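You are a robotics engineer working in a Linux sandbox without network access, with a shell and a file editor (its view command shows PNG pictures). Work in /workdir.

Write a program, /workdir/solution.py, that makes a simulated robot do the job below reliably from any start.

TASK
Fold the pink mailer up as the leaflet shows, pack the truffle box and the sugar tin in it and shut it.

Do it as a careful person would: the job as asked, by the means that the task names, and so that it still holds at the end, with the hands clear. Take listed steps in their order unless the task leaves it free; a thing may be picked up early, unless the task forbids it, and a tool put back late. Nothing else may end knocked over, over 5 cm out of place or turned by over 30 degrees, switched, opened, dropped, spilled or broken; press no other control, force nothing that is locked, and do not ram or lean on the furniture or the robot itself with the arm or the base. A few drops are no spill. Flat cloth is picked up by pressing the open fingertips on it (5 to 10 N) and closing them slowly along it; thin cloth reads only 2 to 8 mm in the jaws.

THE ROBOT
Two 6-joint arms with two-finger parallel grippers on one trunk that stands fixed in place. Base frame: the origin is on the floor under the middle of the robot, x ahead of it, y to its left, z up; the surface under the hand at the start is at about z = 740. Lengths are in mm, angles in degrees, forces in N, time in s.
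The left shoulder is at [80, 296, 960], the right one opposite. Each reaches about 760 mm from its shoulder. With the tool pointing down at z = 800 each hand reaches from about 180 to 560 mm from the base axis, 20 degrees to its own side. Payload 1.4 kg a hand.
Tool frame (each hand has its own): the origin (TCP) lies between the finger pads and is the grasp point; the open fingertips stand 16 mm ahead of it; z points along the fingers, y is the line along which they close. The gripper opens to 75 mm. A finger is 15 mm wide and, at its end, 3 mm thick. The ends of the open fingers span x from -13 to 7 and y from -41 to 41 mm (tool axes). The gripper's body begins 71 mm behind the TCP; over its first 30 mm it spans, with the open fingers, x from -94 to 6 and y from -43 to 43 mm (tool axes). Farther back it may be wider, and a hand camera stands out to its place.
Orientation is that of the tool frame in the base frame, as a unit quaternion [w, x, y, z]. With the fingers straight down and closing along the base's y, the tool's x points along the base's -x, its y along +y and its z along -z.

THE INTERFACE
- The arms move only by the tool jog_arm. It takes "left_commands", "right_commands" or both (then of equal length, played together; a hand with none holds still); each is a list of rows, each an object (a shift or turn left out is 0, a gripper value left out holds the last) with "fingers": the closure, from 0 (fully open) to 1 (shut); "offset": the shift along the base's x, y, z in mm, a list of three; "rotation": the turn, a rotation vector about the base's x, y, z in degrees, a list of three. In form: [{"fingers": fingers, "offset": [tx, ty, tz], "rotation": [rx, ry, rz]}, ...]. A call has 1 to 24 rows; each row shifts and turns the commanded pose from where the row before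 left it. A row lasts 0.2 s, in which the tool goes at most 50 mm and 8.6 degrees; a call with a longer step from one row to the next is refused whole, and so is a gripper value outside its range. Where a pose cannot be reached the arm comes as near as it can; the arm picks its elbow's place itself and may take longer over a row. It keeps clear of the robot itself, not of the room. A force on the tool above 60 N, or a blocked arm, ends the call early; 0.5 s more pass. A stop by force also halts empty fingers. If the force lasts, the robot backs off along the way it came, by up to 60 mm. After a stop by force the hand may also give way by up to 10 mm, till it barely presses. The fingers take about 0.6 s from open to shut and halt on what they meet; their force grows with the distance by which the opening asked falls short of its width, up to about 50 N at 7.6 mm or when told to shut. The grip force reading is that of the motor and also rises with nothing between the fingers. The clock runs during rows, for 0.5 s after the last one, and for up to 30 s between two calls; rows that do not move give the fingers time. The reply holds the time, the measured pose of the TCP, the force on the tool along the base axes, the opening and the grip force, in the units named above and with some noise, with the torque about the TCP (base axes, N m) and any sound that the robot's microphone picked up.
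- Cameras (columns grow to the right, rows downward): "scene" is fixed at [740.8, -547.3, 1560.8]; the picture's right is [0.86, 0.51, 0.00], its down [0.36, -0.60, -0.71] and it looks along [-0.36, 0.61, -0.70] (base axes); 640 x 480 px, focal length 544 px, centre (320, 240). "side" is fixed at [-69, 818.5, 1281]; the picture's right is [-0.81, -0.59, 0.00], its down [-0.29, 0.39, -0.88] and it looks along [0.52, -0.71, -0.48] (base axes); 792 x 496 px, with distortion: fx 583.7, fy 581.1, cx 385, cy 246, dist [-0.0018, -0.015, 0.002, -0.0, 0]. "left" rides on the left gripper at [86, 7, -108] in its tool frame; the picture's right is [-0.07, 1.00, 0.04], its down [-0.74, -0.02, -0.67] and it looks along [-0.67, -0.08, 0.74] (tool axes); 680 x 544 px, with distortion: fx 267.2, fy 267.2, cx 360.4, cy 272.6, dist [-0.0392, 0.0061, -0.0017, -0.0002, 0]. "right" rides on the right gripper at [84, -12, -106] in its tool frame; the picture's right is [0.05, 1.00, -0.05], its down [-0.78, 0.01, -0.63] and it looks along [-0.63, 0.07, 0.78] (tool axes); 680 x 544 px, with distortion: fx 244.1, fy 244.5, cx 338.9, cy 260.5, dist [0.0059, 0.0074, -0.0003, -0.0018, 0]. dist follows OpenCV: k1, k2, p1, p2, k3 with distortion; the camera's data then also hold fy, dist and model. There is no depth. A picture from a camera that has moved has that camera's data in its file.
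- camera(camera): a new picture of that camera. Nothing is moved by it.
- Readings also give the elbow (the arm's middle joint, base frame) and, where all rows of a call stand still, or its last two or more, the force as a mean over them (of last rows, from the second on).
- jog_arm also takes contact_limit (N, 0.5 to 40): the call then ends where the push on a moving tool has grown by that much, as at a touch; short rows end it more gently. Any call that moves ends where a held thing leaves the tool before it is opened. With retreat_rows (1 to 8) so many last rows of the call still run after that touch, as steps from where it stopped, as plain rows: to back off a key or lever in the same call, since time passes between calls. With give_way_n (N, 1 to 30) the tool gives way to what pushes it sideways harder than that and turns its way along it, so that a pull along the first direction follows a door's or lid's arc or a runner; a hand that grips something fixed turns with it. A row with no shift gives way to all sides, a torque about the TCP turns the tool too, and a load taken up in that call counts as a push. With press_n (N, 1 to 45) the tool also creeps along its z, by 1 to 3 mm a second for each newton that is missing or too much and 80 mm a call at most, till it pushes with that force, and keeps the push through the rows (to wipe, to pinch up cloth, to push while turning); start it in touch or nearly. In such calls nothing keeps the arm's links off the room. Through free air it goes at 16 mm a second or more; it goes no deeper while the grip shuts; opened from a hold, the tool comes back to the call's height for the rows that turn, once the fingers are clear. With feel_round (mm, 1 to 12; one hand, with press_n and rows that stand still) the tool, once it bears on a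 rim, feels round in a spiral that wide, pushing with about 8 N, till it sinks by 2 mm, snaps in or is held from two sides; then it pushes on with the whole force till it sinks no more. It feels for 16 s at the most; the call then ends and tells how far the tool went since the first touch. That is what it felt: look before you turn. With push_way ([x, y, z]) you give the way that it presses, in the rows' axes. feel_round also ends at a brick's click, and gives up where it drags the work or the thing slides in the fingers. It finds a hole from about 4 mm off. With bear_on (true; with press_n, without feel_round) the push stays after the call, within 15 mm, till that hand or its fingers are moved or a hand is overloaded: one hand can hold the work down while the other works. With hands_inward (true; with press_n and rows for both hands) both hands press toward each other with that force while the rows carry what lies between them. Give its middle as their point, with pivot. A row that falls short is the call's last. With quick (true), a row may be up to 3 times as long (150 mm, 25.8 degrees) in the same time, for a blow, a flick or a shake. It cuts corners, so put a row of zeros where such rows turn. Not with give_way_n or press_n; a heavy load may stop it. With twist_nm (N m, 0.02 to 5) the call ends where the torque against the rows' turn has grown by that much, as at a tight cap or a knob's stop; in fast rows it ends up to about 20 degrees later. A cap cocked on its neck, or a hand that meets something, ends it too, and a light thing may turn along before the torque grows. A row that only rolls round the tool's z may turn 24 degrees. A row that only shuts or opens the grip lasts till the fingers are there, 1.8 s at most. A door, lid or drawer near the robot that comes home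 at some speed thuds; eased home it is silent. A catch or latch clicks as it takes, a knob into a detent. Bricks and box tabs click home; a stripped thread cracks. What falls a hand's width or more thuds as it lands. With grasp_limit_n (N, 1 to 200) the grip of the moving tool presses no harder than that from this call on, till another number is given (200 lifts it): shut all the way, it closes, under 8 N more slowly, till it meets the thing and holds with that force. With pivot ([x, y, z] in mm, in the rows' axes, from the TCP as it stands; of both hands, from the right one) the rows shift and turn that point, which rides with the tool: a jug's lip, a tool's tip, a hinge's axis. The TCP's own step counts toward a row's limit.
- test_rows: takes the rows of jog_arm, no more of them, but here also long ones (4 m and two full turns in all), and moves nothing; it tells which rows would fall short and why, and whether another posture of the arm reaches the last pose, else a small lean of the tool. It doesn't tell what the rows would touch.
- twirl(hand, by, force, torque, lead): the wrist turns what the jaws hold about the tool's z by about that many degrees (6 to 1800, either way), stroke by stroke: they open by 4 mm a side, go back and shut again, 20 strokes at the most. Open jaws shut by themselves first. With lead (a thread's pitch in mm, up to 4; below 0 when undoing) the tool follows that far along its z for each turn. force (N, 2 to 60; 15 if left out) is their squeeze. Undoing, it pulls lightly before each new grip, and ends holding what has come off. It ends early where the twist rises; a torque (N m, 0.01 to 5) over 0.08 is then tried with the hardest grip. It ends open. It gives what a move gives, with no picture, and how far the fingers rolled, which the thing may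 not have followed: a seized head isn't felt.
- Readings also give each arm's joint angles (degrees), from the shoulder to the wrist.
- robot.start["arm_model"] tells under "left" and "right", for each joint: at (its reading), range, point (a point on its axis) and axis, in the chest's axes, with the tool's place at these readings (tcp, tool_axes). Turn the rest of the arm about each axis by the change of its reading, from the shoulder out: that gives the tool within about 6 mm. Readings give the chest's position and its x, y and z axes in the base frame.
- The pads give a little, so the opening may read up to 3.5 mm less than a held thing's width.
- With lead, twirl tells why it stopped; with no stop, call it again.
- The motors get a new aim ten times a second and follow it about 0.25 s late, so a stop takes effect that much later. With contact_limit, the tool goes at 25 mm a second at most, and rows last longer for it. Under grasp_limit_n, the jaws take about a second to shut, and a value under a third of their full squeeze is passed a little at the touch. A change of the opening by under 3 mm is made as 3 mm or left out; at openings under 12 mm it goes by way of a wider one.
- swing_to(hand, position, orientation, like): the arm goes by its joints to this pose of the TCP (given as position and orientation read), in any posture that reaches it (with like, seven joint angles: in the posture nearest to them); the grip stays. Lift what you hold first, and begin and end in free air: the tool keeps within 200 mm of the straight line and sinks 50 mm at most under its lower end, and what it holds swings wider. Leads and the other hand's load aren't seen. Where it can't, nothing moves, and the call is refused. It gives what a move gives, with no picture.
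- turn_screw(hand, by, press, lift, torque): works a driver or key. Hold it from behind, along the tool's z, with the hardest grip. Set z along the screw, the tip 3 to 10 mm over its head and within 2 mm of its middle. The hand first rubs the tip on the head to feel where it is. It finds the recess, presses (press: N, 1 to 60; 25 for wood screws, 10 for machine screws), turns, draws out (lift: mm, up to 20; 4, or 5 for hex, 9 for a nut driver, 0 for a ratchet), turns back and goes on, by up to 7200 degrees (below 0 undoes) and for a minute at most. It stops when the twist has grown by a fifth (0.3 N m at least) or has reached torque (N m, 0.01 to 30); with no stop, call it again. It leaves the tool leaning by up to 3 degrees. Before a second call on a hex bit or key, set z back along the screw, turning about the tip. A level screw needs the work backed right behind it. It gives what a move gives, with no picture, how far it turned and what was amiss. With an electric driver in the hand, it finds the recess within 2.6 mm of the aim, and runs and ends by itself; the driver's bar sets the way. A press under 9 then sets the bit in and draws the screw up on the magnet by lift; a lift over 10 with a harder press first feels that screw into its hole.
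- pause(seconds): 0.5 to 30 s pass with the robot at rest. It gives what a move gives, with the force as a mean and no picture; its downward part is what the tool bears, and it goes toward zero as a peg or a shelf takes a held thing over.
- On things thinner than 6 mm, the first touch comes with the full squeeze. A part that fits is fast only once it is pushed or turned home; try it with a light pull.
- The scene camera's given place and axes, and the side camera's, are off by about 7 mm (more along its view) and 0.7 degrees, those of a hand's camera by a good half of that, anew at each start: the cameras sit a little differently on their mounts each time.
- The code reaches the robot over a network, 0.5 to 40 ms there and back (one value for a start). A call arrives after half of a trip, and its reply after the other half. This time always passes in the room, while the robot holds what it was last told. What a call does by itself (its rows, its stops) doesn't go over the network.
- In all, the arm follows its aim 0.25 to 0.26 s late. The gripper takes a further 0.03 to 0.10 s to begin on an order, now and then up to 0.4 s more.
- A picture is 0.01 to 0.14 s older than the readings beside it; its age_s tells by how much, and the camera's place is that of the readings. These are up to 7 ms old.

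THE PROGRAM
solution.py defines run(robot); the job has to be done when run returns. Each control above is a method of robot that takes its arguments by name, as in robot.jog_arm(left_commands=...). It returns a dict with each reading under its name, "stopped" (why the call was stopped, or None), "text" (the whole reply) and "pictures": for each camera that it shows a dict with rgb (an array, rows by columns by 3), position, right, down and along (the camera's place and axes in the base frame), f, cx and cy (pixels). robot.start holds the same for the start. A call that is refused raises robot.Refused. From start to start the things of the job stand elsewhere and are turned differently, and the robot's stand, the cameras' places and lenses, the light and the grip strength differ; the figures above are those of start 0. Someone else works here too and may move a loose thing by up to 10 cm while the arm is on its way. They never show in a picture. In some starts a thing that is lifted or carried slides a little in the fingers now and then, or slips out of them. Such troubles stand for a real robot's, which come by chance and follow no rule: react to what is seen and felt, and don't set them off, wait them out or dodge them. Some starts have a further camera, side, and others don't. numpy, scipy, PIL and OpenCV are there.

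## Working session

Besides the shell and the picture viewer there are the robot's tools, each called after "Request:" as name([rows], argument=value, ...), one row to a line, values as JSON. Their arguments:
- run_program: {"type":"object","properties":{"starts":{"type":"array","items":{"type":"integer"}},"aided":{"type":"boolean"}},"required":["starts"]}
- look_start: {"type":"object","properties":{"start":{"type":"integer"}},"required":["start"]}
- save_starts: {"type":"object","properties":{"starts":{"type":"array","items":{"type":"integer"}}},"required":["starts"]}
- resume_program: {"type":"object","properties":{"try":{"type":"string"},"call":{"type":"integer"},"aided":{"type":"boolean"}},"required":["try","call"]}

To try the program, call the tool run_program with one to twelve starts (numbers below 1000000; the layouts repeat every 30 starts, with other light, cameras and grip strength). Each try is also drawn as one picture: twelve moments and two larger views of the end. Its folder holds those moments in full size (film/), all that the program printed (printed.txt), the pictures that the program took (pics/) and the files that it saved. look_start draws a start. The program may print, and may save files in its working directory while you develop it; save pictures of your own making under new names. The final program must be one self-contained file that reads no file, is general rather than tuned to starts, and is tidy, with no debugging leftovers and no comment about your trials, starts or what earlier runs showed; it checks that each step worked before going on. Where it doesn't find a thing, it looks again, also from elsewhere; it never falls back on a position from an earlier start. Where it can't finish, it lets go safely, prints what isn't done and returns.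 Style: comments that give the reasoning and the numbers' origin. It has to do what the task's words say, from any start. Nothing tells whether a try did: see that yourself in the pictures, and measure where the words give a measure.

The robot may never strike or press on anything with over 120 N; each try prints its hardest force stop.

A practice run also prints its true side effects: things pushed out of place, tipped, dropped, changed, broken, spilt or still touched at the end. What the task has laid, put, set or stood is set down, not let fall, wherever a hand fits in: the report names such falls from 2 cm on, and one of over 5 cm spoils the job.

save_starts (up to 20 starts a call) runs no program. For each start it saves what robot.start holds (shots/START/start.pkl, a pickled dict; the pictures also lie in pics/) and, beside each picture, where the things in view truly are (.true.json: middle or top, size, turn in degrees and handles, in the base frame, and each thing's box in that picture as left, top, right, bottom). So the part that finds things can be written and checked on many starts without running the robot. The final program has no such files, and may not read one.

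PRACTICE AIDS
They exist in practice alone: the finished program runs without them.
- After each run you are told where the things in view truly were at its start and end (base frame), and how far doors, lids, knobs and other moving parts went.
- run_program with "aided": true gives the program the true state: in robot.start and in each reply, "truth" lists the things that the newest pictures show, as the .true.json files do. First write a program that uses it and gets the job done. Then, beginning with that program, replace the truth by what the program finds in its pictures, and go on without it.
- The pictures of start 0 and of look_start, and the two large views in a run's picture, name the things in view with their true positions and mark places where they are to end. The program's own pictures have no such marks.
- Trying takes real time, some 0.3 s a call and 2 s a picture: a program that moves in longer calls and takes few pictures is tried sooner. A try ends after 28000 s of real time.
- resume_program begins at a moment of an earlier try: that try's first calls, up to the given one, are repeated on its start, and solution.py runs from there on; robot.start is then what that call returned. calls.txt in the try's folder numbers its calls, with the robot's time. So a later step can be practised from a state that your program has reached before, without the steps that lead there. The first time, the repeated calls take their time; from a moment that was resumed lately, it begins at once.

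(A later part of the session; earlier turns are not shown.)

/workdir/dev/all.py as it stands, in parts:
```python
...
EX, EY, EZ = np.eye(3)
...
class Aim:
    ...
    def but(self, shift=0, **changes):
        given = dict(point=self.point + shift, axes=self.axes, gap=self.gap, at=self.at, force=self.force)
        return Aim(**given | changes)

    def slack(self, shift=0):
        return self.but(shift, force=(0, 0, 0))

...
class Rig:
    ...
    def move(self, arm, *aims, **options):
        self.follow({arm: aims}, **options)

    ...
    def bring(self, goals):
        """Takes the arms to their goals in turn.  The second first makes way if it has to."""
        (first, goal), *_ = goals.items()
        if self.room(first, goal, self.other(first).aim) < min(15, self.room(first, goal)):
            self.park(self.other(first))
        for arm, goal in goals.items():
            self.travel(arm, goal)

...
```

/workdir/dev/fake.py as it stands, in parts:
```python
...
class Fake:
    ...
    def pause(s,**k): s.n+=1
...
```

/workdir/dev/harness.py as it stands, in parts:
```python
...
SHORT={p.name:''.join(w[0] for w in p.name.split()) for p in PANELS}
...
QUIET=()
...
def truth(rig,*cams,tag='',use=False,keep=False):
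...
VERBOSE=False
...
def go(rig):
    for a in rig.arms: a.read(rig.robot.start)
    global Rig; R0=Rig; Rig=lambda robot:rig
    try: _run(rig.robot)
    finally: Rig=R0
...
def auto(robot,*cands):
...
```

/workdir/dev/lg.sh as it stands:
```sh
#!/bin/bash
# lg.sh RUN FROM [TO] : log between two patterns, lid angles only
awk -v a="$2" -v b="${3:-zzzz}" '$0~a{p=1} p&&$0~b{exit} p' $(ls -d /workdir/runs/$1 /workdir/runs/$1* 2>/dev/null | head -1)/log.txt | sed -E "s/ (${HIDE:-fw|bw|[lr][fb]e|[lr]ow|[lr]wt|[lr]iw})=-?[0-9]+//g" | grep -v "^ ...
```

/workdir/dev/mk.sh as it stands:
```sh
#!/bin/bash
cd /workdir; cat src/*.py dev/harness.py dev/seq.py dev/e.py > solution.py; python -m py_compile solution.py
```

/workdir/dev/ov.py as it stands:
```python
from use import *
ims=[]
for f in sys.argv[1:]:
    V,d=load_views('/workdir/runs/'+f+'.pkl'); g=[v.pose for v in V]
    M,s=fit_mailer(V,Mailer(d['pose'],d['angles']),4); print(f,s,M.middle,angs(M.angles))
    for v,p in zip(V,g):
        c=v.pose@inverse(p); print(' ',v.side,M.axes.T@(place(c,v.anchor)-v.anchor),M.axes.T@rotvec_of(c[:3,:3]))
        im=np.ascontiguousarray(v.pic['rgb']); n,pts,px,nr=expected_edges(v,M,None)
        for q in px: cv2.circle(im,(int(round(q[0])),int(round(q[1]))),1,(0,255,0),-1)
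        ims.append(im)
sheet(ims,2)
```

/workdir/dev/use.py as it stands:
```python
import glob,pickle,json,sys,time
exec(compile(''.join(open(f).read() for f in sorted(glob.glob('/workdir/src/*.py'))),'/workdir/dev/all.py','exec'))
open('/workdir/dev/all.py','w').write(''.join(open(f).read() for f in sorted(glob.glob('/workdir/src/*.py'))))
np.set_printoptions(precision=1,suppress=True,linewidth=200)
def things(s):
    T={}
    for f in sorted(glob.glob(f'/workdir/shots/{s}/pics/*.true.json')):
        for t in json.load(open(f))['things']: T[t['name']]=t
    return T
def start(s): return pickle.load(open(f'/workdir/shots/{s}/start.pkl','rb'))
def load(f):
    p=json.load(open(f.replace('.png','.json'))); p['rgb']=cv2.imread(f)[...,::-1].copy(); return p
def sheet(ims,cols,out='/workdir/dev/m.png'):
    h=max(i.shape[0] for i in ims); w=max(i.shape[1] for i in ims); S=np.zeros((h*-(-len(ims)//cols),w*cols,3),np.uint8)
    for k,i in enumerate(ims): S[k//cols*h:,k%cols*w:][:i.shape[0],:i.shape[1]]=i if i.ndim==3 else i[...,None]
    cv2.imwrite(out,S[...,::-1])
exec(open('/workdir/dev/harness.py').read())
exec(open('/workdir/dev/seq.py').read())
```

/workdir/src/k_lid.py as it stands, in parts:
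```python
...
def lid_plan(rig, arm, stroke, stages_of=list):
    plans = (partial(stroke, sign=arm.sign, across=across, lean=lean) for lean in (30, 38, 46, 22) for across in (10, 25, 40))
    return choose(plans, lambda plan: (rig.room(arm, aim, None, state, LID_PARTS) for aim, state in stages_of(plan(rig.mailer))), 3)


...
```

View /workdir/runs/115_start46/film.png

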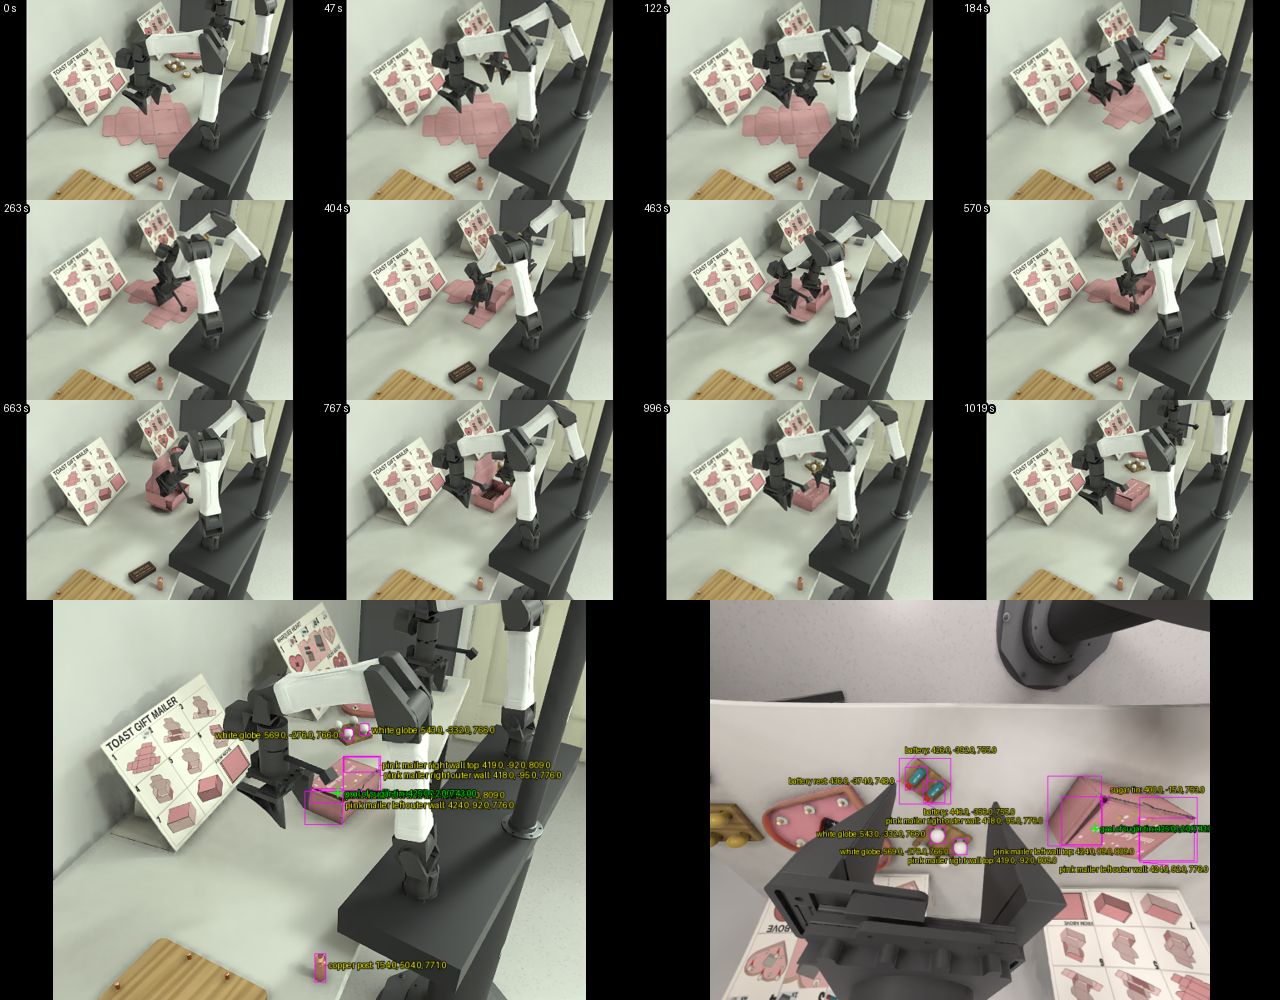

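```bash
cd /workdir; ls runs/115_start46 runs/115_start46/film; tail -32 runs/115_start46/calls.txt | cut -c1-150; dev/lg.sh 114_start8 "== tuck in" | cut -c1-200 | tail -24
```

```text
runs/115_start46:
calls.txt
film
film.png
pics
printed.txt
solution.py

runs/115_start46/film:
00_0s.png
01_47s.png
02_122s.png
03_184s.png
04_263s.png
05_404s.png
06_463s.png
07_570s.png
08_663s.png
09_767s.png
10_996s.png
11_1019s.png
480 955.2 s jog_arm
481 956.1 s jog_arm
482 957.5 s jog_arm
483 958.5 s jog_arm
484 959.6 s jog_arm
485 960.6 s jog_arm
486 962.0 s jog_arm
487 963.0 s jog_arm
488 963.7 s jog_arm
489 965.6 s jog_arm
490 971.0 s jog_arm
491 971.9 s jog_arm
492 972.9 s jog_arm
493 974.0 s jog_arm
494 974.8 s jog_arm
495 975.5 s jog_arm
496 978.5 s jog_arm
497 980.0 s jog_arm
498 995.5 s pause
499 997.1 s jog_arm
500 1000.2 s jog_arm
501 1001.8 s jog_arm
502 1002.9 s jog_arm
503 1005.6 s jog_arm
504 1008.4 s jog_arm
505 1008.4 s camera
506 1008.5 s camera
507 1008.5 s camera
508 1013.0 s jog_arm
509 1013.8 s jog_arm
510 1016.5 s jog_arm
511 1019.3 s jog_arm
 #519 r [8.8 -18.2 132.8] err [-1.2 10. 3.7] push [-0.2 -1.4 -2.6] w 49.8
 #520 TRUE [427, -17, 751] -92 l=19 tf=122 llw=95 rlw=95
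 #521 r [8.6 -23.5 124.9] err [-1.4 9.4 2.8] push [-0.3 -1.9 -2.7] w 50.0
 #522 TRUE [427, -17, 751] -92 l=25 tf=122 llw=95 rlw=95
 #525 r [7.6 -39.2 109.9] err [-2.4 1. 2.6] push [-0. -1.2 -3.2] w 50.0
 #526 TRUE [420, -15, 751] -92 l=36 tf=122 llw=95 rlw=95
 #527 r [7.8 -44.6 94.8] err [-2.2 0.6 3.2] push [0.4 -0.7 -3.5] w 50.0
 #528 TRUE [420, -15, 751] -92 l=45 tf=122 llw=95 rlw=95
 #529 r [8.9 -46.4 78.2] err [-1.1 1.2 2.9] push [-0.4 0.6 -4.7] w 50.0
 #530 TRUE [420, -16, 751] -92 l=55 tf=123 llw=95 rlw=95
 #531 r [9.1 -47.8 67.5] err [-0.9 0.2 0.5] push [0.5 -0.1 -3.6] w 50.0
 #532 TRUE [422, -16, 751] -92 l=62 tf=122 llw=95 rlw=95
 #533 r [12.7 -20.1 64.7] err [2.7 -4.1 -2.7] push [-0.2 0.4 -4. ] w 69.6
 #534 TRUE [415, -18, 751] -93 l=91 tf=88 llw=95 rlw=95
 #536 r [13.1 -17. 67.1] err [3.1 -1. -0.3] push [-0.4 -0.1 -14.2] w 69.6
 #537 TRUE [415, -18, 751] -93 l=91 tf=88 llw=95 rlw=95
 #538 r [11.7 -19.3 65.7] err [1.7 -3.3 -1.7] push [0.1 0. -3.6] w 69.6
 #539 TRUE [415, -17, 751] -93 l=91 tf=88 llw=95 rlw=95
 #541 TRUE [415, -17, 751] -93 l=88 tf=91 llw=95 rlw=95
 #542 r [11.3 -19.5 64.9] err [1.3 -3.4 -2.5] push [0.7 -0.4 0.2] w 69.6
 #543 TRUE [416, -17, 751] -93 l=91 tf=89 llw=95 rlw=95
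felt 91.60860189341741
#549 look lr 0.92 [412.9 -6.6] -91.9 l=93(+7)
 #550 TRUE [416, -17, 751] -93 l=86 tf=94 llw=95 rlw=95
```

```bash
cd /workdir; for d in runs/1[01]*_start*; do f=$d/log.txt; [ -f $f ] && grep -q felt $f && { echo "-- $d"; sed -n '/== fold the tuck/,$p' $f | grep -E "TRUE|felt|==" | sed -E 's/.*TRUE \[([0-9]+), (-?[0-9]+).*\] -?[0-9]+ /\1:/; s/ (fw|bw|lfe|lbe|low|lwt|liw|rfe|rbe|row|rwt|riw)=[-0-9]+//g; s/(fw|bw)=[-0-9]+ ?//; s/ llw=([0-9]+)//; s/ rlw=[0-9]+//; s/l=//; s/ tf=/\//' | tr '\n' ' ' | cut -c1-700; echo; }; done; sed -n 1,60p src/b_mailer.py
```

```text
-- runs/112_start0
== fold the tuck flap 0 422:tf=-2 422:-1/78 422:2/115 422:2/68 == tuck in the lid 0 422:1/73 422:tf=93 422:-1/115 422:-1/115 422:9/112 422:11/112 422:18/115 422:25/115 422:36/115 423:51/114 425:64/111 426:71/110 424:91/88 424:91/88 424:91/88 424:91/88 424:91/88 felt 91.8995867889203 424:91/88 

-- runs/112_start10
== fold the tuck flap 0 429:-1 429:tf=78 429:2/83 429:2/48 == fold the tuck flap 1 429:1/50 429:1/72 429:3/115 429:2/68 == tuck in the lid 0 429:2/71 429:2/92 429:1/113 429:1/115 429:11/109 429:12/112 431:18/114 432:28/115 432:37/115 432:54/113 432:63/113 433:68/112 421:92/88 421:92/88 421:92/88 422:92/88 422:92/88 felt 91.98434234578751 422:92/88 

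-- runs/112_start11
== fold the tuck flap 0 421:-2 422:-3/81 422:-2/85 422:2/49 == fold the tuck flap 1 421:1/50 421:tf=71 421:1/112 421:2/66 == tuck in the lid 0 420:1/70 420:tf=93 420:-1/112 420:tf=117 421:8/112 421:9/115 421:10/121 421:15/128 421:26/128 421:37/128 421:56/125 421:67/121 411:91/88 411:91/88 411:91/88 411:91/88 411:91/88 felt 91.6025685207697 411:91/88 

-- runs/112_start2
== fold the tuck flap 0 412:-2 413:1/75 413:rlw=94 413:-1/51 == fold the tuck flap 1 413:-1/51 413:tf=77 413:4/126 413:tf=71 == tuck in the lid 0 413:tf=73 413:tf=90 413:tf=115 413:1/117 413:9/109 413:11/110 413:13/117 413:19/121 413:36/118 413:60/107 414:68/106 421:67/105 412:91/88 412:91/88 412:92/88 413:91/89 415:92/88 felt 92.07428156560357 415:91/89 

-- runs/112_start8
== fold the tuck flap 0 425:-3 426:tf=76 426:11/67 426:2/36 == fold the tuck flap 1 425:2/36 425:3/69 425:13/66 425:tf=36 == fold the tuck flap 2 424:tf=37 424:2/69 424:10/70 424:1/37 == fold the tuck flap 3 422:1/37 422:3/69 422:9/97 422:2/56 == tuck in the lid 0 422:2/56 == tuck in the lid 1 422:2/56 == tuck in the lid 2 422:2/59 422:4/80 422:3/116 422:3/116 422:10/112 422:11/112 421:14/118 398:8/130 383:9/128 381:16/128 381:23/130 389:32/126 386:17 36/88 386:17 36/88 == tuck in the lid 4 402:16/77 402:16/93 402:16/118 402:17/118 415:26/106 413:38/104 413:50/101 412:58/100 418:62/98 421:67/95 414:86/56 414:88/27 414:87/39 414:71/48 415:87/48 felt 90.42656053898487 410:55/48 

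-- runs/113_start12
== fold the tuck flap 0 416:-26/110 417:-8/65 == tuck in the lid 0 416:-9/65 416:-7/91 416:-8/116 416:-8/116 416:-2/117 416:12/110 416:13/116 416:15/122 416:21/124 416:33/123 416:55/114 416:64/114 420:68/111 407:92/88 407:92/88 407:92/88 408:92/88 409:92/88 felt 91.71014989039719 409:92/88 

-- runs/113_start14
== fold the tuck flap 0 429:-22/108 429:-5/63 == tuck in the lid 0 429:-4/64 428:-2/84 428:-3/112 428:-2/115 428:9/114 428:11/114 428:17/115 428:27/115 428:44/115 428:53/115 431:61/112 431:67/110 421:92/88 421:92/88 421:92/88 421:92/88 421:92/88 felt 92.2597023469172 421:92/88 

-- runs/114_start8
== fold the tuck flap 0 428:-25/109 428:-7/64 == tuck in the lid 0 428:-6/64 428:-4/85 428:-4/113 428:-4/114 428:1/117 427:12/113 427:14/115 427:19/122 427:25/122 420:36/122 420:45/122 420:55/123 422:62/122 415:91/88 415:91/88 415:91/88 415:88/91 416:91/89 felt 91.60860189341741 416:86/94 

# ------------------------------------------------------------------------------------------------
# The mailer.  Its frame lies in the middle of the base panel, half way through the card: x to the
# right, y toward the lid.  The outline is measured from pictures of the flat blank.
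# ------------------------------------------------------------------------------------------------

HALF_CARD = 1.5
WALL_Y, LID_Y, TUCK_Y, TUCK_END = 59.0, 126.2, 240.8, 301.0
EAR_X, EAR_END, WING_X, WING_END = 90.0, 146.0, 82.0, 141.0
WALL_HEIGHT, ROLLED_WALL = 68.5, 9.4
OUTER_X, TOP_X, INNER_X, INNER_END = 93.3, 160.2, 167.1, 233.0


class Panel:
    """A convex piece of the blank, in the flat blank's coordinates.  Its first side is its crease;
    `sides` marks each side as a cut edge (c), a fold (f) or of no use to the cameras (-)."""

    def __init__(self, name, parent, corners, sides, mirror=(1, 1)):
        self.name, self.parent, self.sides = name, parent, sides
        self.corners = np.c_[vec(*corners) * mirror, np.zeros(len(corners))]
        along = np.roll(self.corners, -1, 0) - self.corners
        outward = np.cross(along, EZ) / norm(along, axis=1)[:, None]
        self.outward = outward * np.sign(outward[0] @ (self.corners[0] - self.corners.mean(0)))
        self.limits = (self.outward * self.corners).sum(1)
        self.axis, self.away = np.cross(EZ, self.outward[0]), -self.outward[0]
        self.length, self.crease_length = np.ptp(self.corners @ self.away), norm(along[0])

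    def spot(self, radius, across):
        """The point of the outer face that lies `radius` from the crease, at `across` along it."""
        return self.away * (self.corners[0] @ self.away + radius) + np.abs(self.axis) * across - HALF_CARD * EZ

    def beyond(self, points):
        """How far points of the flat blank lie outside this panel's outline."""
        return (points @ self.outward.T - self.limits).max(-1)


def cut_panels():
    def strip(half_width, near, far):
        return [(-half_width, near), (half_width, near), (half_width, far), (-half_width, far)]

    def side_strip(near, far, near_half, far_half):
        return [(near, -near_half), (near, near_half), (far, far_half), (far, -far_half)]

    ear = [(EAR_X, 124), (EAR_X, 61.5), (143, 61.5), (EAR_END, 66), (EAR_END, 108), (121, 122)]
    wing = [(WING_X, 234), (WING_X, 127), (100, 133), (115, 144), (130, 160.5), (WING_END, 177.5), (WING_END, 213)]
    tuck = [(-78, TUCK_Y), (78, TUCK_Y), (78, 281), (72, 295), (56, TUCK_END),
            (-56, TUCK_END), (-72, 295), (-78, 281)]
    panels = [Panel("base", None, strip(OUTER_X, -WALL_Y, WALL_Y), "ffff"),
              Panel("front wall", "base", strip(EAR_X, -WALL_Y, -125.5), "ffcf"),
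              Panel("back wall", "base", strip(EAR_X, WALL_Y, LID_Y), "ffff"),
              Panel("lid", "back wall", strip(WING_X, LID_Y, TUCK_Y), "ffff"),
              Panel("tuck flap", "lid", tuck, "fc--c--c")]
    for side, sign in SIDES.items():
        panels += [
            Panel(f"{side} front ear", "front wall", ear, "fc-ccc", (sign, -1)),
            Panel(f"{side} back ear", "back wall", ear, "fc-ccc", (sign, 1)),
            Panel(f"{side} outer wall", "base", side_strip(OUTER_X, TOP_X, 60.4, 60.4), "fcfc", (sign, 1)),
            Panel(f"{side} wall top", f"{side} outer wall", side_strip(TOP_X, INNER_X, 58, 56), "f-f-", (sign, 1)),
            Panel(f"{side} inner wall", f"{side} wall top", side_strip(INNER_X, INNER_END, 56, 53), "fccc", (sign, 1)),
            Panel(f"{side} lid wing", "lid", wing, "fcccccc", (sign, 1))]
    return panels
```

```bash
cd /workdir; cat runs/114_start8/cks.txt | tail -5; cat > dev/e.py <<'E'
def main(robot):
    global FMT,VERBOSE,QUIET
    FMT='%s=%.1f'; QUIET=[s for s in SHORT.values() if s not in('l','tf','fw','bw')]
    rig=auto(robot,'114:fllw'); go(rig); VERBOSE=True; arm=rig.right
    def watch():
        for t in (1,4,10,30):
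            rig.robot.pause(seconds=t); truth(rig,'right','scene',tag='+%d'%t)
    watch()
    for hold in (2,6):
        plan=lid_plan(rig,arm,pressing_stroke); rig.bring({arm:plan(rig.mailer)[0][0]})
        *aims,slack,clear=(a for a,_ in plan(rig.mailer)); rig.move(arm,*aims,slack.but(force=-14*EZ),speed=10)
        for k in range(hold): rig.robot.pause(seconds=30)
        truth(rig,'right','scene',tag='held')
        rig.move(arm,aims[-1],slack,clear,speed=10); watch()
E
dev/mk.sh
```

```text
pst 436 790
frlw 457 827
fllw 478 870
ftf 497 910
til 550 982
```

Request:
resume_program(try="114_start8", call=478, aided=true)

```text
start 8: the program ran to its end; ended at 1400 s after 130 calls; force stops 0; side effects: none; picture: runs/116_start8/film.png
truly, at the start (base frame, mm): pink mailer middle [457.0, 134.0, 751.0], turned -134.0 degrees; truffle box middle [577.0, 418.0, 761.0], turned 91.0 degrees; pink mailer inside top [460.0, 131.0, 753.0], turned -134.0 degrees; sugar tin middle [398.0, -199.0, 760.0], turned 113.0 degrees; pink mailer right inner wall middle [317.0, -9.0, 751.0], turned to 0.0 degrees (shut 90.0, open 0.0); pink mailer right wall top middle [342.0, 17.0, 751.0], turned to 0.0 degrees (shut 90.0, open 0.0); pink mailer right outer wall middle [368.0, 43.0, 751.0], turned to -0.0 degrees (shut 90.0, open 0.0); pink mailer right front ear middle [311.0, 115.0, 751.0], turned to -0.0 degrees (shut 90.0, open 0.0); pink mailer right back ear middle [441.0, -13.0, 751.0], turned to 0.0 degrees (shut 90.0, open 0.0); copper post middle [355.0, 534.0, 781.0], turned 32.0 degrees; copper post middle [319.0, 635.0, 781.0], turned -12.0 degrees; pink mailer front wall middle [391.0, 198.0, 751.0], turned to 0.0 degrees (shut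 90.0, open 0.0); pink mailer right lid wing middle [513.0, -71.0, 751.0], turned to 0.0 degrees (shut 90.0, open 0.0); copper post middle [383.0, 684.0, 781.0], turned 12.0 degrees; pink mailer back wall middle [523.0, 69.0, 751.0], turned to -0.0 degrees (shut 90.0, open 0.0); copper post middle [346.0, 745.0, 781.0], turned -11.0 degrees
truly, at the end (base frame, mm): pink mailer middle [421.0, -14.0, 751.0], turned -93.0 degrees; truffle box middle [456.0, -9.0, 764.0], turned -93.0 degrees; pink mailer inside top [425.0, -14.0, 753.0], turned -93.0 degrees; sugar tin middle [407.0, -25.0, 763.0], turned 111.0 degrees; pink mailer lid middle [421.0, -14.0, 817.0], turned to 90.9 degrees (shut 90.0, open 0.0); pink mailer tuck flap middle [364.0, -11.0, 785.0], turned to 88.7 degrees (shut 90.0, open 0.0); pink mailer front wall middle [361.0, -11.0, 785.0], turned to 89.5 degrees (shut 90.0, open 0.0); pink mailer right wall top middle [416.0, -104.0, 818.0], turned to 92.4 degrees (shut 90.0, open 0.0); pink mailer right lid wing middle [417.0, -94.0, 792.0], turned to 94.8 degrees (shut 90.0, open 0.0); pink mailer right front ear middle [383.0, -102.0, 784.0], turned to 89.5 degrees (shut 90.0, open 0.0); pink mailer left wall top middle [425.0, 76.0, 818.0], turned to 93.6 degrees (shut 90.0, open 0.0); pink mailer right inner wall middle [416.0, -100.0, 785.0], turned to 86.9 degrees (shut 90.0, open 0.0); pink mailer right outer wall middle [416.0, -107.0, 785.0], turned to 89.6 degrees (shut 90.0, open 0.0); pink mailer left lid wing middle [426.0, 66.0, 792.0], turned to 95.1 degrees (shut 90.0, open 0.0); pink mailer left front ear middle [392.0, 78.0, 784.0], turned to 89.5 degrees (shut 90.0, open 0.0); pink mailer left inner wall middle [425.0, 73.0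, 785.0], turned to 85.8 degrees (shut 90.0, open 0.0)
truly, parts that move: pink mailer right inner wall turns from 90 (shut) to 0 (open) degrees: 0 at the start, 0 to 125.2 on the way, 86.9 at the end; pink mailer right wall top turns from 90 (shut) to 0 (open) degrees: 0 at the start, 0 to 94.5 on the way, 92.4 at the end; pink mailer right outer wall turns from 90 (shut) to 0 (open) degrees: -0 at the start, -0 to 90.4 on the way, 89.6 at the end; pink mailer right front ear turns from 90 (shut) to 0 (open) degrees: -0 at the start, -77.2 to 149.3 on the way, 89.5 at the end; pink mailer right back ear turns from 90 (shut) to 0 (open) degrees: 0 at the start, 0 to 162 on the way, 89.5 at the end; pink mailer front wall turns from 90 (shut) to 0 (open) degrees: 0 at the start, 0 to 160.9 on the way, 89.5 at the end; pink mailer right lid wing turns from 90 (shut) to 0 (open) degrees: 0 at the start, 0 to 162.6 on the way, 94.8 at the end; pink mailer back wall turns from 90 (shut) to 0 (open) degrees: -0 at the start, -0.9 to 91.1 on the way, 90.8 at the end
The mailer is folded, packed and shut.
 #557 TRUE +1 [414, -18, 751] -92 
 #560 TRUE +4 [414, -18, 751] -92 
 #563 TRUE +10 [414, -18, 751] -92 
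 #566 TRUE +30 [414, -18, 751] -92 
 #572 TRUE held [418, -16, 751] -93 fw=89.4 l=91.5 tf=88.1
 #576 TRUE +1 [418, -15, 751] -93 fw=89.4 l=89.8 tf=89.9
 #579 TRUE +4 [418, -15, 751] -93 fw=89.4 l=89.8 tf=89.9
 #582 TRUE +10 [418, -15, 751] -93 fw=89.4 l=89.8 tf=89.9
 #585 TRUE +30 [418, -15, 751] -93 fw=89.4 l=89.8 tf=89.9
 #595 TRUE held [419, -15, 751] -93 fw=89.5 l=91.5 tf=88.1
 #599 TRUE +1 [421, -14, 751] -93 fw=89.5 l=90.9 tf=88.7
 #602 TRUE +4 [421, -14, 751] -93 fw=89.5 l=90.9 tf=88.7
 #605 TRUE +10 [421, -14, 751] -93 fw=89.5 l=90.9 tf=88.7
 #608 TRUE +30 [421, -14, 751] -93 fw=89.5 l=90.9 tf=88.7
```

```bash
cd /workdir; tail -32 runs/116_start8/log.txt | head -18 | cut -c1-150; sed -n 60,140p src/b_mailer.py; cat src/c_vision.py; sed -n 40,160p src/g_survey.py
```

```text
 #528 TRUE [422, -15, 751] -92 fw=90.2 bw=91.1 l=45.8 tf=121.0
 #529 r [7.9 -46.8 78.1] err [-2.1 0.9 2.9] push [0.2 0. -3.6] w 50.0
 #530 TRUE [422, -16, 751] -92 fw=90.2 bw=91.1 l=55.4 tf=121.1
 #531 r [9.8 -47.6 66.8] err [-0.2 0.4 -0.2] push [0.9 -0.4 -2.7] w 50.0
 #532 TRUE [423, -17, 751] -92 fw=90.2 bw=91.1 l=63.4 tf=119.2
 #533 r [13.2 -20.7 64.5] err [3.2 -4.7 -2.9] push [-0.4 0.6 -4.3] w 69.6
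 #534 TRUE [414, -19, 751] -92 fw=89.4 bw=91.0 l=91.3 tf=88.3
 #536 r [12.1 -19.2 65.9] err [2.1 -3.2 -1.4] push [-0.2 0. -13.9] w 69.6
 #537 TRUE [414, -19, 751] -92 fw=89.4 bw=90.8 l=91.5 tf=88.1
 #538 r [13.1 -19.3 64.7] err [3.1 -3.2 -2.7] push [-0.2 0.3 -4. ] w 69.6
 #539 TRUE [414, -19, 751] -92 fw=89.4 bw=90.8 l=91.5 tf=88.1
 #541 TRUE [414, -19, 751] -92 fw=89.4 bw=90.8 l=89.8 tf=89.8
 #542 r [11.3 -20. 64.8] err [1.3 -4. -2.6] push [0.5 -0.2 -0.1] w 69.6
 #543 TRUE [414, -18, 751] -92 fw=89.4 bw=90.8 l=90.5 tf=89.1
felt 90.91304313846287
#549 look lr 0.95 [411.7 -7.8] -90.9 l=92(+2)
 #550 TRUE [414, -18, 751] -92 fw=89.4 l=90.5 tf=89.1
 travel r -2 ends 37 25 at 16/17 25 r own [-9 11 96 76 1 -6]
    return panels


PANELS = cut_panels()
PANEL = {panel.name: panel for panel in PANELS}
INDEX = {panel.name: i for i, panel in enumerate(PANELS)}
# Each panel's own plane, and those through its sides (repeated up to eight).
PLANES = np.array([[(0, 0, 1, 0), *np.resize(np.c_[panel.outward, -panel.limits], (8, 4))] for panel in PANELS])


def hangs_on(name, crease):
    return name is not None and (name == crease or hangs_on(PANEL[name].parent, crease))


class Mailer:
    """Where the mailer is and how far each crease is folded."""

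    def __init__(self, pose, angles=None):
        self.pose = pose
        self.angles = {panel.name: 0.0 for panel in PANELS[1:]} | (angles or {})
        self.frames = [pose]
        for panel in PANELS[1:]:
            fold = motion(np.r_[0, 0, 0, panel.axis * self.angles[panel.name]], panel.corners[0])
            self.frames.append(self.frames[INDEX[panel.parent]] @ fold)
        self.planes = PLANES @ np.linalg.inv(self.frames)
        self.axes, self.middle = pose[:3, :3], pose[:3, 3]

    def folded(self, angles):
        return Mailer(self.pose, self.angles | angles)

    def bend(self, name):
        """A crease's angle.  The two creases of a wall's narrow top count as one."""
        return self.angles[name] + (self.angles[PANEL[name].parent] if "inner" in name else 0)

    def bent(self, name, angle):
        top = np.interp(angle, (0, 35, 100, 180), (0, 3, 30, 90))
        return self.folded({PANEL[name].parent: top, name: angle - top} if "inner" in name else {name: angle})

    def moved(self, pose):
        return Mailer(pose, self.angles)

    def frame(self, name):
        """Takes a point of the flat blank to where it is now on that panel."""
        return self.frames[INDEX[name]]

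    def point(self, x, y, z, on="base"):
        return place(self.frame(on), (x, y, z))

    def way(self, x, y, z, on="base"):
        return self.frame(on)[:3, :3] @ vec(x, y, z)

    def angle_to(self, name, point):
        """The angle at which a flap would reach this point."""
        panel = PANEL[name]
        offset = place(inverse(self.frame(panel.parent)), point) - panel.corners[0]
        return heading((offset @ panel.away, offset[2]))

    def lying(self):
        """The panels that lie flat on the table."""
        return [panel.name for panel, frame in zip(PANELS, self.frames) if frame[2, 2] > cos(3)]

    def first_hit(self, eye, rays):
        """For rays from one point: the panel that each meets first (-1: none) and at what multiple of it."""
        nearest, which = np.full(len(rays), np.inf), np.full(len(rays), -1)
        for i, (panel, frame) in enumerate(zip(PANELS, self.frames)):
            start, way = (eye - frame[:3, 3]) @ frame[:3, :3], rays @ frame[:3, :3]
            reach = (math.copysign(HALF_CARD, start[2]) - start[2]) / (way[:, 2] + 1e-12)
            hit = (reach > 0) & (reach < nearest) & (panel.beyond(start + way * reach[:, None]) < 0.3)
            nearest[hit], which[hit] = reach[hit], i
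        return which, nearest

    def distance(self, points, skip=()):
        """Distance from each point to the card, leaving out the named panels."""
        keep = [i for i, panel in enumerate(PANELS) if panel.name not in skip]
        offsets = self.planes[keep] @ np.c_[points, np.ones(len(points))].T
        return np.hypot(offsets[:, 1:].max(1, initial=0), offsets[:, 0]).min(0, initial=1e4) - HALF_CARD


# ------------------------------------------------------------------------------------------------
# Seeing the mailer.
# ------------------------------------------------------------------------------------------------


def disc(radius):
    return cv2.getStructuringElement(cv2.MORPH_ELLIPSE, (2 * radius + 1,) * 2)


def sample(image, pixels, outside=np.nan):
    return map_coordinates(image, [pixels[..., 1], pixels[..., 0]], np.float32, order=1, cval=outside)


class View:
    """A picture with its camera.  `pose` may be off by about `doubt`, turning about `anchor`."""

    def __init__(self, picture):
        axes = rot(rotvec_of(np.c_[picture["right"], picture["down"], picture["along"]]))
        self.pose = pose_of(axes, picture["position"])
        self.anchor, self.doubt = self.pose[:3, 3], vec(7, 7, 7, 0.7, 0.7, 0.7)
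        self.focal = vec(picture["f"], picture.get("fy") or picture["f"])
        self.centre = vec(picture["cx"], picture["cy"])
        self.distortion = np.zeros(5) if picture.get("dist") is None else vec(*picture["dist"])

        # Every camera has its own colour cast.  Table, walls and floor are grey, and the least red of
        # what is bright, so they give the white balance.
        rgb = cv2.GaussianBlur(np.asarray(picture["rgb"], np.float32), (0, 0), 0.6) + 1
        bright = rgb[rgb[..., 1] > 0.6 * np.percentile(rgb[..., 1], 90)]
        ratio = bright[:, 0] / bright[:, 1]
        self.rgb = rgb / np.median(bright[ratio < np.percentile(ratio, 10) * 1.08], 0)
        red, green, blue = np.moveaxis(self.rgb, -1, 0)
        self.redness = red - green
        self.pink = np.clip(self.redness / (red + 0.2) * 10 - 0.4, 0, 1) * (blue > 0.88 * green)
        dark = ((red < 0.55) & (self.pink < 0.5)).astype(np.uint8)
        self.hidden = cv2.dilate(cv2.morphologyEx(dark, cv2.MORPH_OPEN, disc(5)), disc(3))

    @property
    def eye(self):
        return self.pose[:3, 3]

    def pixels(self, points):
        local = (points - self.eye) @ self.pose[:3, :3]
        depth = np.maximum(local[..., 2], 0.45 * norm(local, axis=-1))
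        x, y = local[..., 0] / depth, local[..., 1] / depth
        k1, k2, p1, p2, k3 = self.distortion
        r2 = x * x + y * y
        gain = 1 + r2 * (k1 + r2 * (k2 + r2 * k3))
        flat = np.stack([x * gain + 2 * p1 * x * y + p2 * (r2 + 2 * x * x),
                         y * gain + 2 * p2 * x * y + p1 * (r2 + 2 * y * y)], -1)
        return np.where((depth == local[..., 2])[..., None], self.centre + self.focal * flat, -1000)

    def rays(self, pixels):
        lens = vec([self.focal[0], 0, self.centre[0]], [0, self.focal[1], self.centre[1]], EZ)
        flat = cv2.undistortPoints(np.asarray(pixels, float).reshape(-1, 1, 2), lens, self.distortion)[:, 0]
        return np.c_[flat, np.ones(len(flat))] @ self.pose[:3, :3].T

    def on_level(self, pixels, height):
        rays = self.rays(pixels)
        return self.eye + rays * ((height - self.eye[2]) / np.minimum(rays[:, 2:], -1e-3))

    def hide(self, centres, radii):
        sizes = 1.25 * radii * self.focal[0] / np.maximum((centres - self.eye) @ self.pose[:3, 2], 40)
        for pixel, size in zip(self.pixels(centres), sizes):
            cv2.circle(self.hidden, tuple(int(c) for c in pixel), int(size) + 2, 1, -1)

    def shows(self, points):
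        return sample(self.hidden, self.pixels(points), 1) < 0.5


MAP_CELL = 4.0
MAP_CORNER = vec(0, -700)
MAP_SHAPE = (250, 350)


def map_points(height):
    """The cells of a map of the table, as points at this height."""
    cells = np.moveaxis(np.indices(MAP_SHAPE), 0, -1) * MAP_CELL + MAP_CORNER
    return np.dstack([cells, np.full(MAP_SHAPE, height)])


def search_blank(views, height, yaws=range(-180, 180, 3)):
    """Matches the flat blank's shape against the pink on the table.  Gives its pose and a score up to 1."""
    points = map_points(height)
    votes = sum(np.nan_to_num(2 * sample(v.pink, v.pixels(points)) - 1) * v.shows(points) for v in views)
    radius = int(330 / MAP_CELL)
    votes = np.pad(np.clip(votes, -1, 1).astype(np.float32), radius)
    cells = (np.indices((2 * radius + 1,) * 2) - radius) * MAP_CELL
    flat = np.dstack([*cells, 0 * cells[0]])
    inside = (np.min([panel.beyond(flat) for panel in PANELS], 0) < 1).astype(np.float32)
    shape = 2 * inside - cv2.dilate(inside, disc(7))
    best = (-1, None)
    for yaw in yaws:
        turned = cv2.warpAffine(shape, cv2.getRotationMatrix2D((radius, radius), float(yaw), 1), shape.shape)
        _, score, _, (column, row) = cv2.minMaxLoc(cv2.matchTemplate(votes, turned, cv2.TM_CCORR))
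        if score > best[0]:
            best = score, pose_of(rot_z(yaw), [*(MAP_CORNER + vec(row, column) * MAP_CELL), height])
    return best[1], best[0] / np.abs(shape).sum()


def outline_samples():
    """Points every 4 mm along the panels' sides: panel number, place, outward normal, is it a cut."""
    rows = []
    for i, panel in enumerate(PANELS):
        for kind, start, end, outward in zip(panel.sides, panel.corners, np.roll(panel.corners, -1, 0), panel.outward):
            for point in steps(start, end, 4)[1:-1] if kind != "-" else ():
                in_notch = point[1] < -120 and abs(point[0]) < 14
                at_tab = abs(point[0]) == INNER_END and 15 < abs(point[1]) < 46
                if not in_notch and not at_tab:
                    rows.append((i, point, outward, kind == "c"))
    return [np.array(column) for column in zip(*rows)]


OUTLINE = outline_samples()


def expected_edges(view, mailer, only=None):
    """Where pink should end in this view: against the room, or at a cut face, which is not pink.
    Gives panel numbers, points, pixels and the outward normals in the picture."""
    number, flat, outward, is_cut = (column if only is None else column[only] for column in OUTLINE)
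    frames = np.array(mailer.frames)[number]
    points = np.einsum("nij,nj->ni", frames[:, :3, :3], flat) + frames[:, :3, 3]
    outward = np.einsum("nij,nj->ni", frames[:, :3, :3], outward)
    distance = norm(view.eye - points, axis=1)
    to_eye = (view.eye - points) / distance[:, None]
    face = frames[:, :3, 2] * np.sign((frames[:, :3, 2] * to_eye).sum(1, keepdims=True))
    points = points + HALF_CARD * face
    face_seen, cut_seen = (face * to_eye).sum(1), (outward * to_eye).sum(1)
    sideways = (outward * face_seen[:, None] - face * cut_seen[:, None]) / np.hypot(face_seen, cut_seen)[:, None]
    hits, depths = mailer.first_hit(view.eye, np.r_[points - 0.7 * sideways, points + 4 * sideways] - view.eye)
    within, behind = np.split(hits, 2)
    uncovered = (within == number) | (within >= 0) & (depths[:len(points)] > 1)
    keep = (within == number) & (face_seen > 0.1) & (behind < 0)
    keep |= uncovered & is_cut & (2 * HALF_CARD * cut_seen * view.focal[0] / distance > 1.2) & (mailer.distance(points + 4 * outward) > 1)
    keep &= view.shows(points)
    points, pixels = points[keep], view.pixels(points[keep])
    along = view.pixels(points + np.cross(frames[:, :3, 2], outward)[keep]) - pixels
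    normals = along[:, ::-1] * vec(1, -1) / (norm(along, axis=1)[:, None] + 1e-9)
    normals *= np.sign(((view.pixels(points + sideways[keep]) - pixels) * normals).sum(1))[:, None]
    return number[keep], points, pixels, normals


def edge_offsets(view, pixels, normals, reach):
    """How many pixels along each normal the pink really ends; nan where it does not within reach."""
    offsets = np.arange(-reach.max(initial=0) - 2, reach.max(initial=0) + 2.01, 0.25)
    line = pixels[:, None] + normals[:, None] * offsets[:, None]
    redness, offsets = sample(view.redness, line), offsets[5:-5]
    drop = np.nan_to_num(redness[:, :-10] - redness[:, 10:]) * (sample(view.hidden, line[:, 5:-5], 1) < 0.5)
    drop *= (np.abs(offsets) <= reach[:, None] + 0.5) & (drop > 0.3 * np.nan_to_num(redness[:, :-10]))
    best = (drop * (1 - 0.3 * (offsets / np.maximum(reach[:, None], 8)) ** 2)).argmax(1)
    found = (drop[np.arange(len(best)), best] > 0.04) & (np.abs(offsets[best]) <= reach)
    return np.where(found, offsets[best], np.nan)


def carried_by(creases):
    """Which of the outline's points move with these creases."""
    return np.array([any(hangs_on(panel.name, name) for name in creases) for panel in PANELS])[OUTLINE[0]]


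def fit_mailer(views, guess, shift, creases=None, only=None):
    """Refines the mailer's place on the table (off by about `shift`), the creases named with their
    uncertainties, and the views' poses, until the model's edges lie on those in the pictures.
    Gives the mailer and the share of its expected edges that were found."""
    creases = creases or {}
    first_view = 3 + len(creases)
    prior = np.r_[shift, shift, shift / 2.5, list(creases.values()), np.concatenate([v.doubt for v in views])]
    carried = np.array([[hangs_on(panel.name, name) for panel in PANELS] for name in creases])
    given = [view.pose for view in views]
    change, mailer = np.zeros(len(prior)), guess
    for trust in (2.5, 1.5, 0.9, 0.5, 0.25, 0.1, 0, 0):
        slopes, misses, reaches = [], [], []
        for k, view in enumerate(views):
            number, points, pixels, normals = expected_edges(view, mailer, only)
            pull = np.stack([((view.pixels(points + e) - pixels) * normals).sum(1) for e in (EX, EY, EZ)], 1)
            slope = np.zeros((len(points), len(prior)))
            slope[:, :2], slope[:, 2] = pull[:, :2], np.radians(np.cross(points - mailer.middle, pull)[:, 2])
            for j, name in enumerate(creases):
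                panel = PANEL[name]
                turning = np.cross(points - mailer.point(*panel.corners[0], on=name), pull)
                slope[:, 3 + j] = np.radians(turning @ mailer.way(*panel.axis, on=name)) * carried[j][number]
            slope[:, first_view + 6 * k:][:, :6] = -np.c_[pull, np.radians(np.cross(points - view.anchor, pull))]
            reaches.append(np.clip(trust * norm(slope * prior, axis=1), 2.5, 40))
            misses.append(edge_offsets(view, pixels, normals, reaches[-1]))
            slopes.append(slope)
        found = np.isfinite(np.concatenate(misses))
        slope, miss, reach = (np.concatenate(parts)[found] for parts in (slopes, misses, reaches))
        step = np.zeros(len(prior))
        for _ in range(5):
            weight = 0.3 / (1 + ((miss - slope @ step) / (0.3 * reach)) ** 2) / (reach / 2.5)
            step = np.linalg.solve(slope.T * weight @ slope + np.diag(prior ** -2.0),
                                   slope.T @ (weight * miss) - change / prior ** 2)
        change += step
        mailer = Mailer(motion(vec(*change[:2], 0, 0, 0, change[2]), guess.middle) @ guess.pose,
                        guess.angles | {name: guess.angles[name] + change[3 + j] for j, name in enumerate(creases)})
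        for k, view in enumerate(views):
            view.pose = motion(change[first_view + 6 * k:][:6], view.anchor) @ given[k]
    return mailer, (np.abs(miss) < 1.5).sum() / (len(found) + 5)


def agreement(views, mailer, only):
    """The number of the model's edge points that the pictures show within 2 mm, less that of the others.
    Points that fall on the same piece of an edge count as one."""
    score = 0
    for view in views:
        _, points, pixels, normals = expected_edges(view, mailer, only)
        reach = np.maximum(2 * view.focal[0] / norm(points - view.eye, axis=1), 1.5)
        merit = np.nan_to_num(1 - 0.5 * (edge_offsets(view, pixels, normals, reach) / reach) ** 2, nan=-1)
        score += (merit / (np.clip(1 - cdist(pixels, pixels) / (3 * reach), 0, 1) * (normals @ normals.T > 0)).sum(0)).sum()
    return score


def colour_votes(view, mailer):
    """Rays some 6 mm apart through the room round the mailer: +1 for one that sees pink, -1 for any other."""
    spacing = max(2, round(6 * view.focal[0] / norm(mailer.middle - view.eye)))
    rows, columns = (spacing * index for index in np.nonzero(view.hidden[::spacing, ::spacing] == 0))
    rays = view.rays(np.c_[columns, rows])
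    near = norm(np.cross(mailer.point(0, 20, 50) - view.eye, rays), axis=1) < 240 * norm(rays, axis=1)
    return rays[near], 2 * view.pink[rows, columns][near] - 1


RANGES = {"front wall": (0, 110), "back wall": (0, 93), "lid": (-12, 92), "tuck flap": (-6, 124), "front ear": (-70, 120),
          "back ear": (0, 120), "outer wall": (0, 90), "inner wall": (0, 180), "lid wing": (-6, 120)}


def measure(views, guess, shift, creases):
    """Like fit_mailer, for creases that may stand anywhere in their ranges.  Parents must come first.
    The lid's edges can be mistaken for the tray's, so for it and its flaps the pink area counts too."""
    mailer = fit_mailer(views, guess, shift, only=~carried_by(creases))[0]
    colours = [(view.eye, *colour_votes(view, mailer)) for view in views]

    def merit(name, only, state):
        score = agreement(views, state, only) - 0.08 * abs(state.bend(name) - guess.bend(name))
        for eye, rays, votes in colours if hangs_on(name, "lid") else ():
            score += 0.1 * votes[state.first_hit(eye, rays)[0] >= 0].sum()
        return score

    for k, name in enumerate(creases):
        angles = steps(*RANGES[name.removeprefix("left ").removeprefix("right ")], 1 if name in ("back wall", "lid") else 2)
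        mailer = max((mailer.bent(name, angle) for angle in angles), key=partial(merit, name, ~carried_by(creases[k + 1:])))
    return fit_mailer(views, mailer, 2, dict.fromkeys(creases, 2))


def search_mailer(views, guess):
    """Where the mailer, folded as it is, has pink inside its outline and none round it."""
    shifts = vec(*itertools.product(range(-128, 129, 8), range(-128, 129, 8), [0]))
    best = (-np.inf, guess)
    for turn in range(-48, 49, 4):
        turned, votes = guess.moved(motion(vec(0, 0, 0, 0, 0, turn), guess.middle) @ guess.pose), 0
        rim = np.vstack([place(turned.frames[i], point) for i, point in zip(OUTLINE[0][::6], OUTLINE[1][::6])])
        probes = (rim[:, None] + 12 * vec(EX, -EX, EY, -EY)).reshape(-1, 3)
        for view in views:
            inside = turned.first_hit(view.eye, probes - view.eye)[0] >= 0
            pink = sample((2 * view.pink - 1) * (view.hidden == 0), view.pixels(probes + shifts[:, None]), 0)
            votes = votes + pink @ np.where(inside, 1, -3)
        if votes.max() > best[0]:
            best = votes.max(), turned.moved(pose_of(np.eye(3), shifts[votes.argmax()]) @ turned.pose)
    return best[1]


    for arm in rig.arms:
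        arm.calibration = calibrations[arm.side]
        arm.correction = arm.calibration.root
        arm.aim_here()


def fitted(view, blank):
    """Fits a view's pose to the blank.  Gives the view in a list, which is empty if it does not fit."""
    fit_mailer([view], blank, 0.01)
    return [view] if fit_mailer([view], blank, 0.01)[1] > 0.65 else []


def touch_blank(rig, arm):
    """A view with the fingertips resting on the blank, which tells how far they are from the camera."""
    points = sorted((rig.mailer.point(x, y, HALF_CARD) for x in (-50, 0, 50) for y in (-30, 30)),
                    key=lambda point: norm(point - arm_root(arm.side)))
    hold = choose((aim for point in points for aim in presses(rig, arm, point, 3, 0)), lambda aim: [rig.room(arm, aim)])
    rig.travel(arm, hold.slack(40 * EZ))
    rig.move(arm, hold.slack(), hold.but(force=-3 * EZ), speed=10)
    view = rig.view(arm)
    view.doubt, expected = view.doubt * 2, view.eye
    rig.move(arm, hold.slack(), hold.slack(60 * EZ))
    rig.park(arm)
    if not fitted(view, rig.mailer) or norm(view.eye - expected) > 10:
        raise Trouble("the blank is not where it was")
    return view


def survey(rig):
    """Finds the blank, calibrates arms and cameras on it, and maps the table."""
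    pose, score = search_blank(rig.all_views(), 741.5)
    if score < 0.4:
        raise Trouble("the flat blank is not to be seen")
    rig.mailer, views = Mailer(pose), []
    rig.park(*rig.arms)
    for arm in rig.arms:
        for aim in calibration_aims(rig, arm):
            rig.travel(arm, aim)
            view = rig.view(arm)
            yaw = round(heading(rig.mailer.axes[:, 0]))
            seen = search_blank([view], rig.mailer.middle[2], range(yaw - 9, yaw + 10, 3))[0]
            view.pose, view.doubt = rig.mailer.pose @ inverse(seen) @ view.pose, vec(8, 8, 8, 2, 2, 2)
            views += fitted(view, rig.mailer)
        rig.park(arm)
    if min(sum(view.side == side for view in views) for side in SIDES) < 5:
        raise Trouble("too few pictures show the blank clearly")
    adopt_calibration(rig, views)
    adopt_calibration(rig, views, [touch_blank(rig, arm) for arm in rig.arms])
    map_table(rig, views)


def map_table(rig, views):
    """Finds the goods and whatever else is on the table."""
    now = [*map(rig.view, rig.arms)]
    for name in rig.fixed_cameras:
        view = rig.fixed_view(name)
        view.doubt = view.doubt * 2
        if fitted(view, rig.mailer):
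            rig.fixed_poses[name] = view.pose
            now.append(view)
    for name in (BOX, TIN):
        if good := find_good(views + now, name, rig.table):
            rig.goods[name] = good
        else:
            seek(rig, name, rig.mailer.middle)
    earlier = list(rig.goods.values())
    follow_goods(rig, now)
    rig.surroundings = Surroundings(views + now, rig.mailer, [*earlier, *rig.goods.values()])


def follow_goods(rig, views):
    """Notes where a good has gone if someone has moved it."""
    for name, good in rig.goods.items():
        seen = find_good(views, name, rig.table)
        if seen and 20 < norm(seen.middle - good.middle) < 130:
            debug("moved", name, good.middle, seen.middle)
            rig.goods[name] = seen


def look(rig, *arms, shift=4, creases=()):
    """Measures the mailer anew from where these hands are, and corrects their own places by the same fit."""
    views = [*map(rig.view, arms), *map(rig.fixed_view, ["scene"] if creases else [])]
    given = [view.pose for view in views]
    for leeway in (1, 2.5):
        for view, pose in zip(views, given):
            view.pose, view.doubt = pose, view.doubt * leeway
        mailer, share = (measure if creases else fit_mailer)(views, rig.mailer, shift * leeway, creases)
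        if share > 0.62:
            break
    if share < 0.45:
        raise Trouble("the mailer is not as it was expected")
    rig.mailer = mailer
    for arm, view, pose in zip(arms, views, given):
        arm.correction = view.pose @ inverse(pose) @ arm.calibration.root
    follow_goods(rig, views[len(arms):])
    return share


def inspect(rig, creases):
    """Looks at the whole mailer with both hands' cameras."""
    for arm in rig.arms[::-1]:
        aims = (sighting(rig.mailer.point(0, 20, 60), tool_axes(180 + turn * arm.sign, (-lean, -lean * arm.sign)), distance)
                for distance in (340, 380, 300) for lean in (10, 20, 0) for turn in (45, 20, 70))
        rig.travel(arm, choose(aims, lambda aim: [rig.room(arm, aim, rig.other(arm).aim)], enough=25))
    look(rig, *rig.arms, shift=8, creases=creases)


def relocate(rig, creases):
    """Finds the mailer anew, first from afar."""
    rig.park(*rig.arms)
    views = rig.all_views()
    rig.mailer = measure(views, search_mailer(views, rig.mailer), 8, creases)[0]
    follow_goods(rig, views)
    inspect(rig, creases)
```

```bash
cd /workdir/dev; python ov.py 114_start8/look549
```

```text
114_start8/look549 0.915282392026578 [413.7  -6.6 753.7] fw=90 bw=90 l=91 tf=90 lfe=90 lbe=90 low=90 lwt=90 liw=90 llw=97 rfe=90 rbe=90 row=90 rwt=90 riw=90 rlw=89
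  left [-0.6 -0.6  1.6] [-0.2  0.1  0.2]
  right [-0.1 -0.1  1.1] [-0.4  0.1 -0.1]
  None [0.3 1.1 0.2] [-0.1  0.1 -0. ]
```

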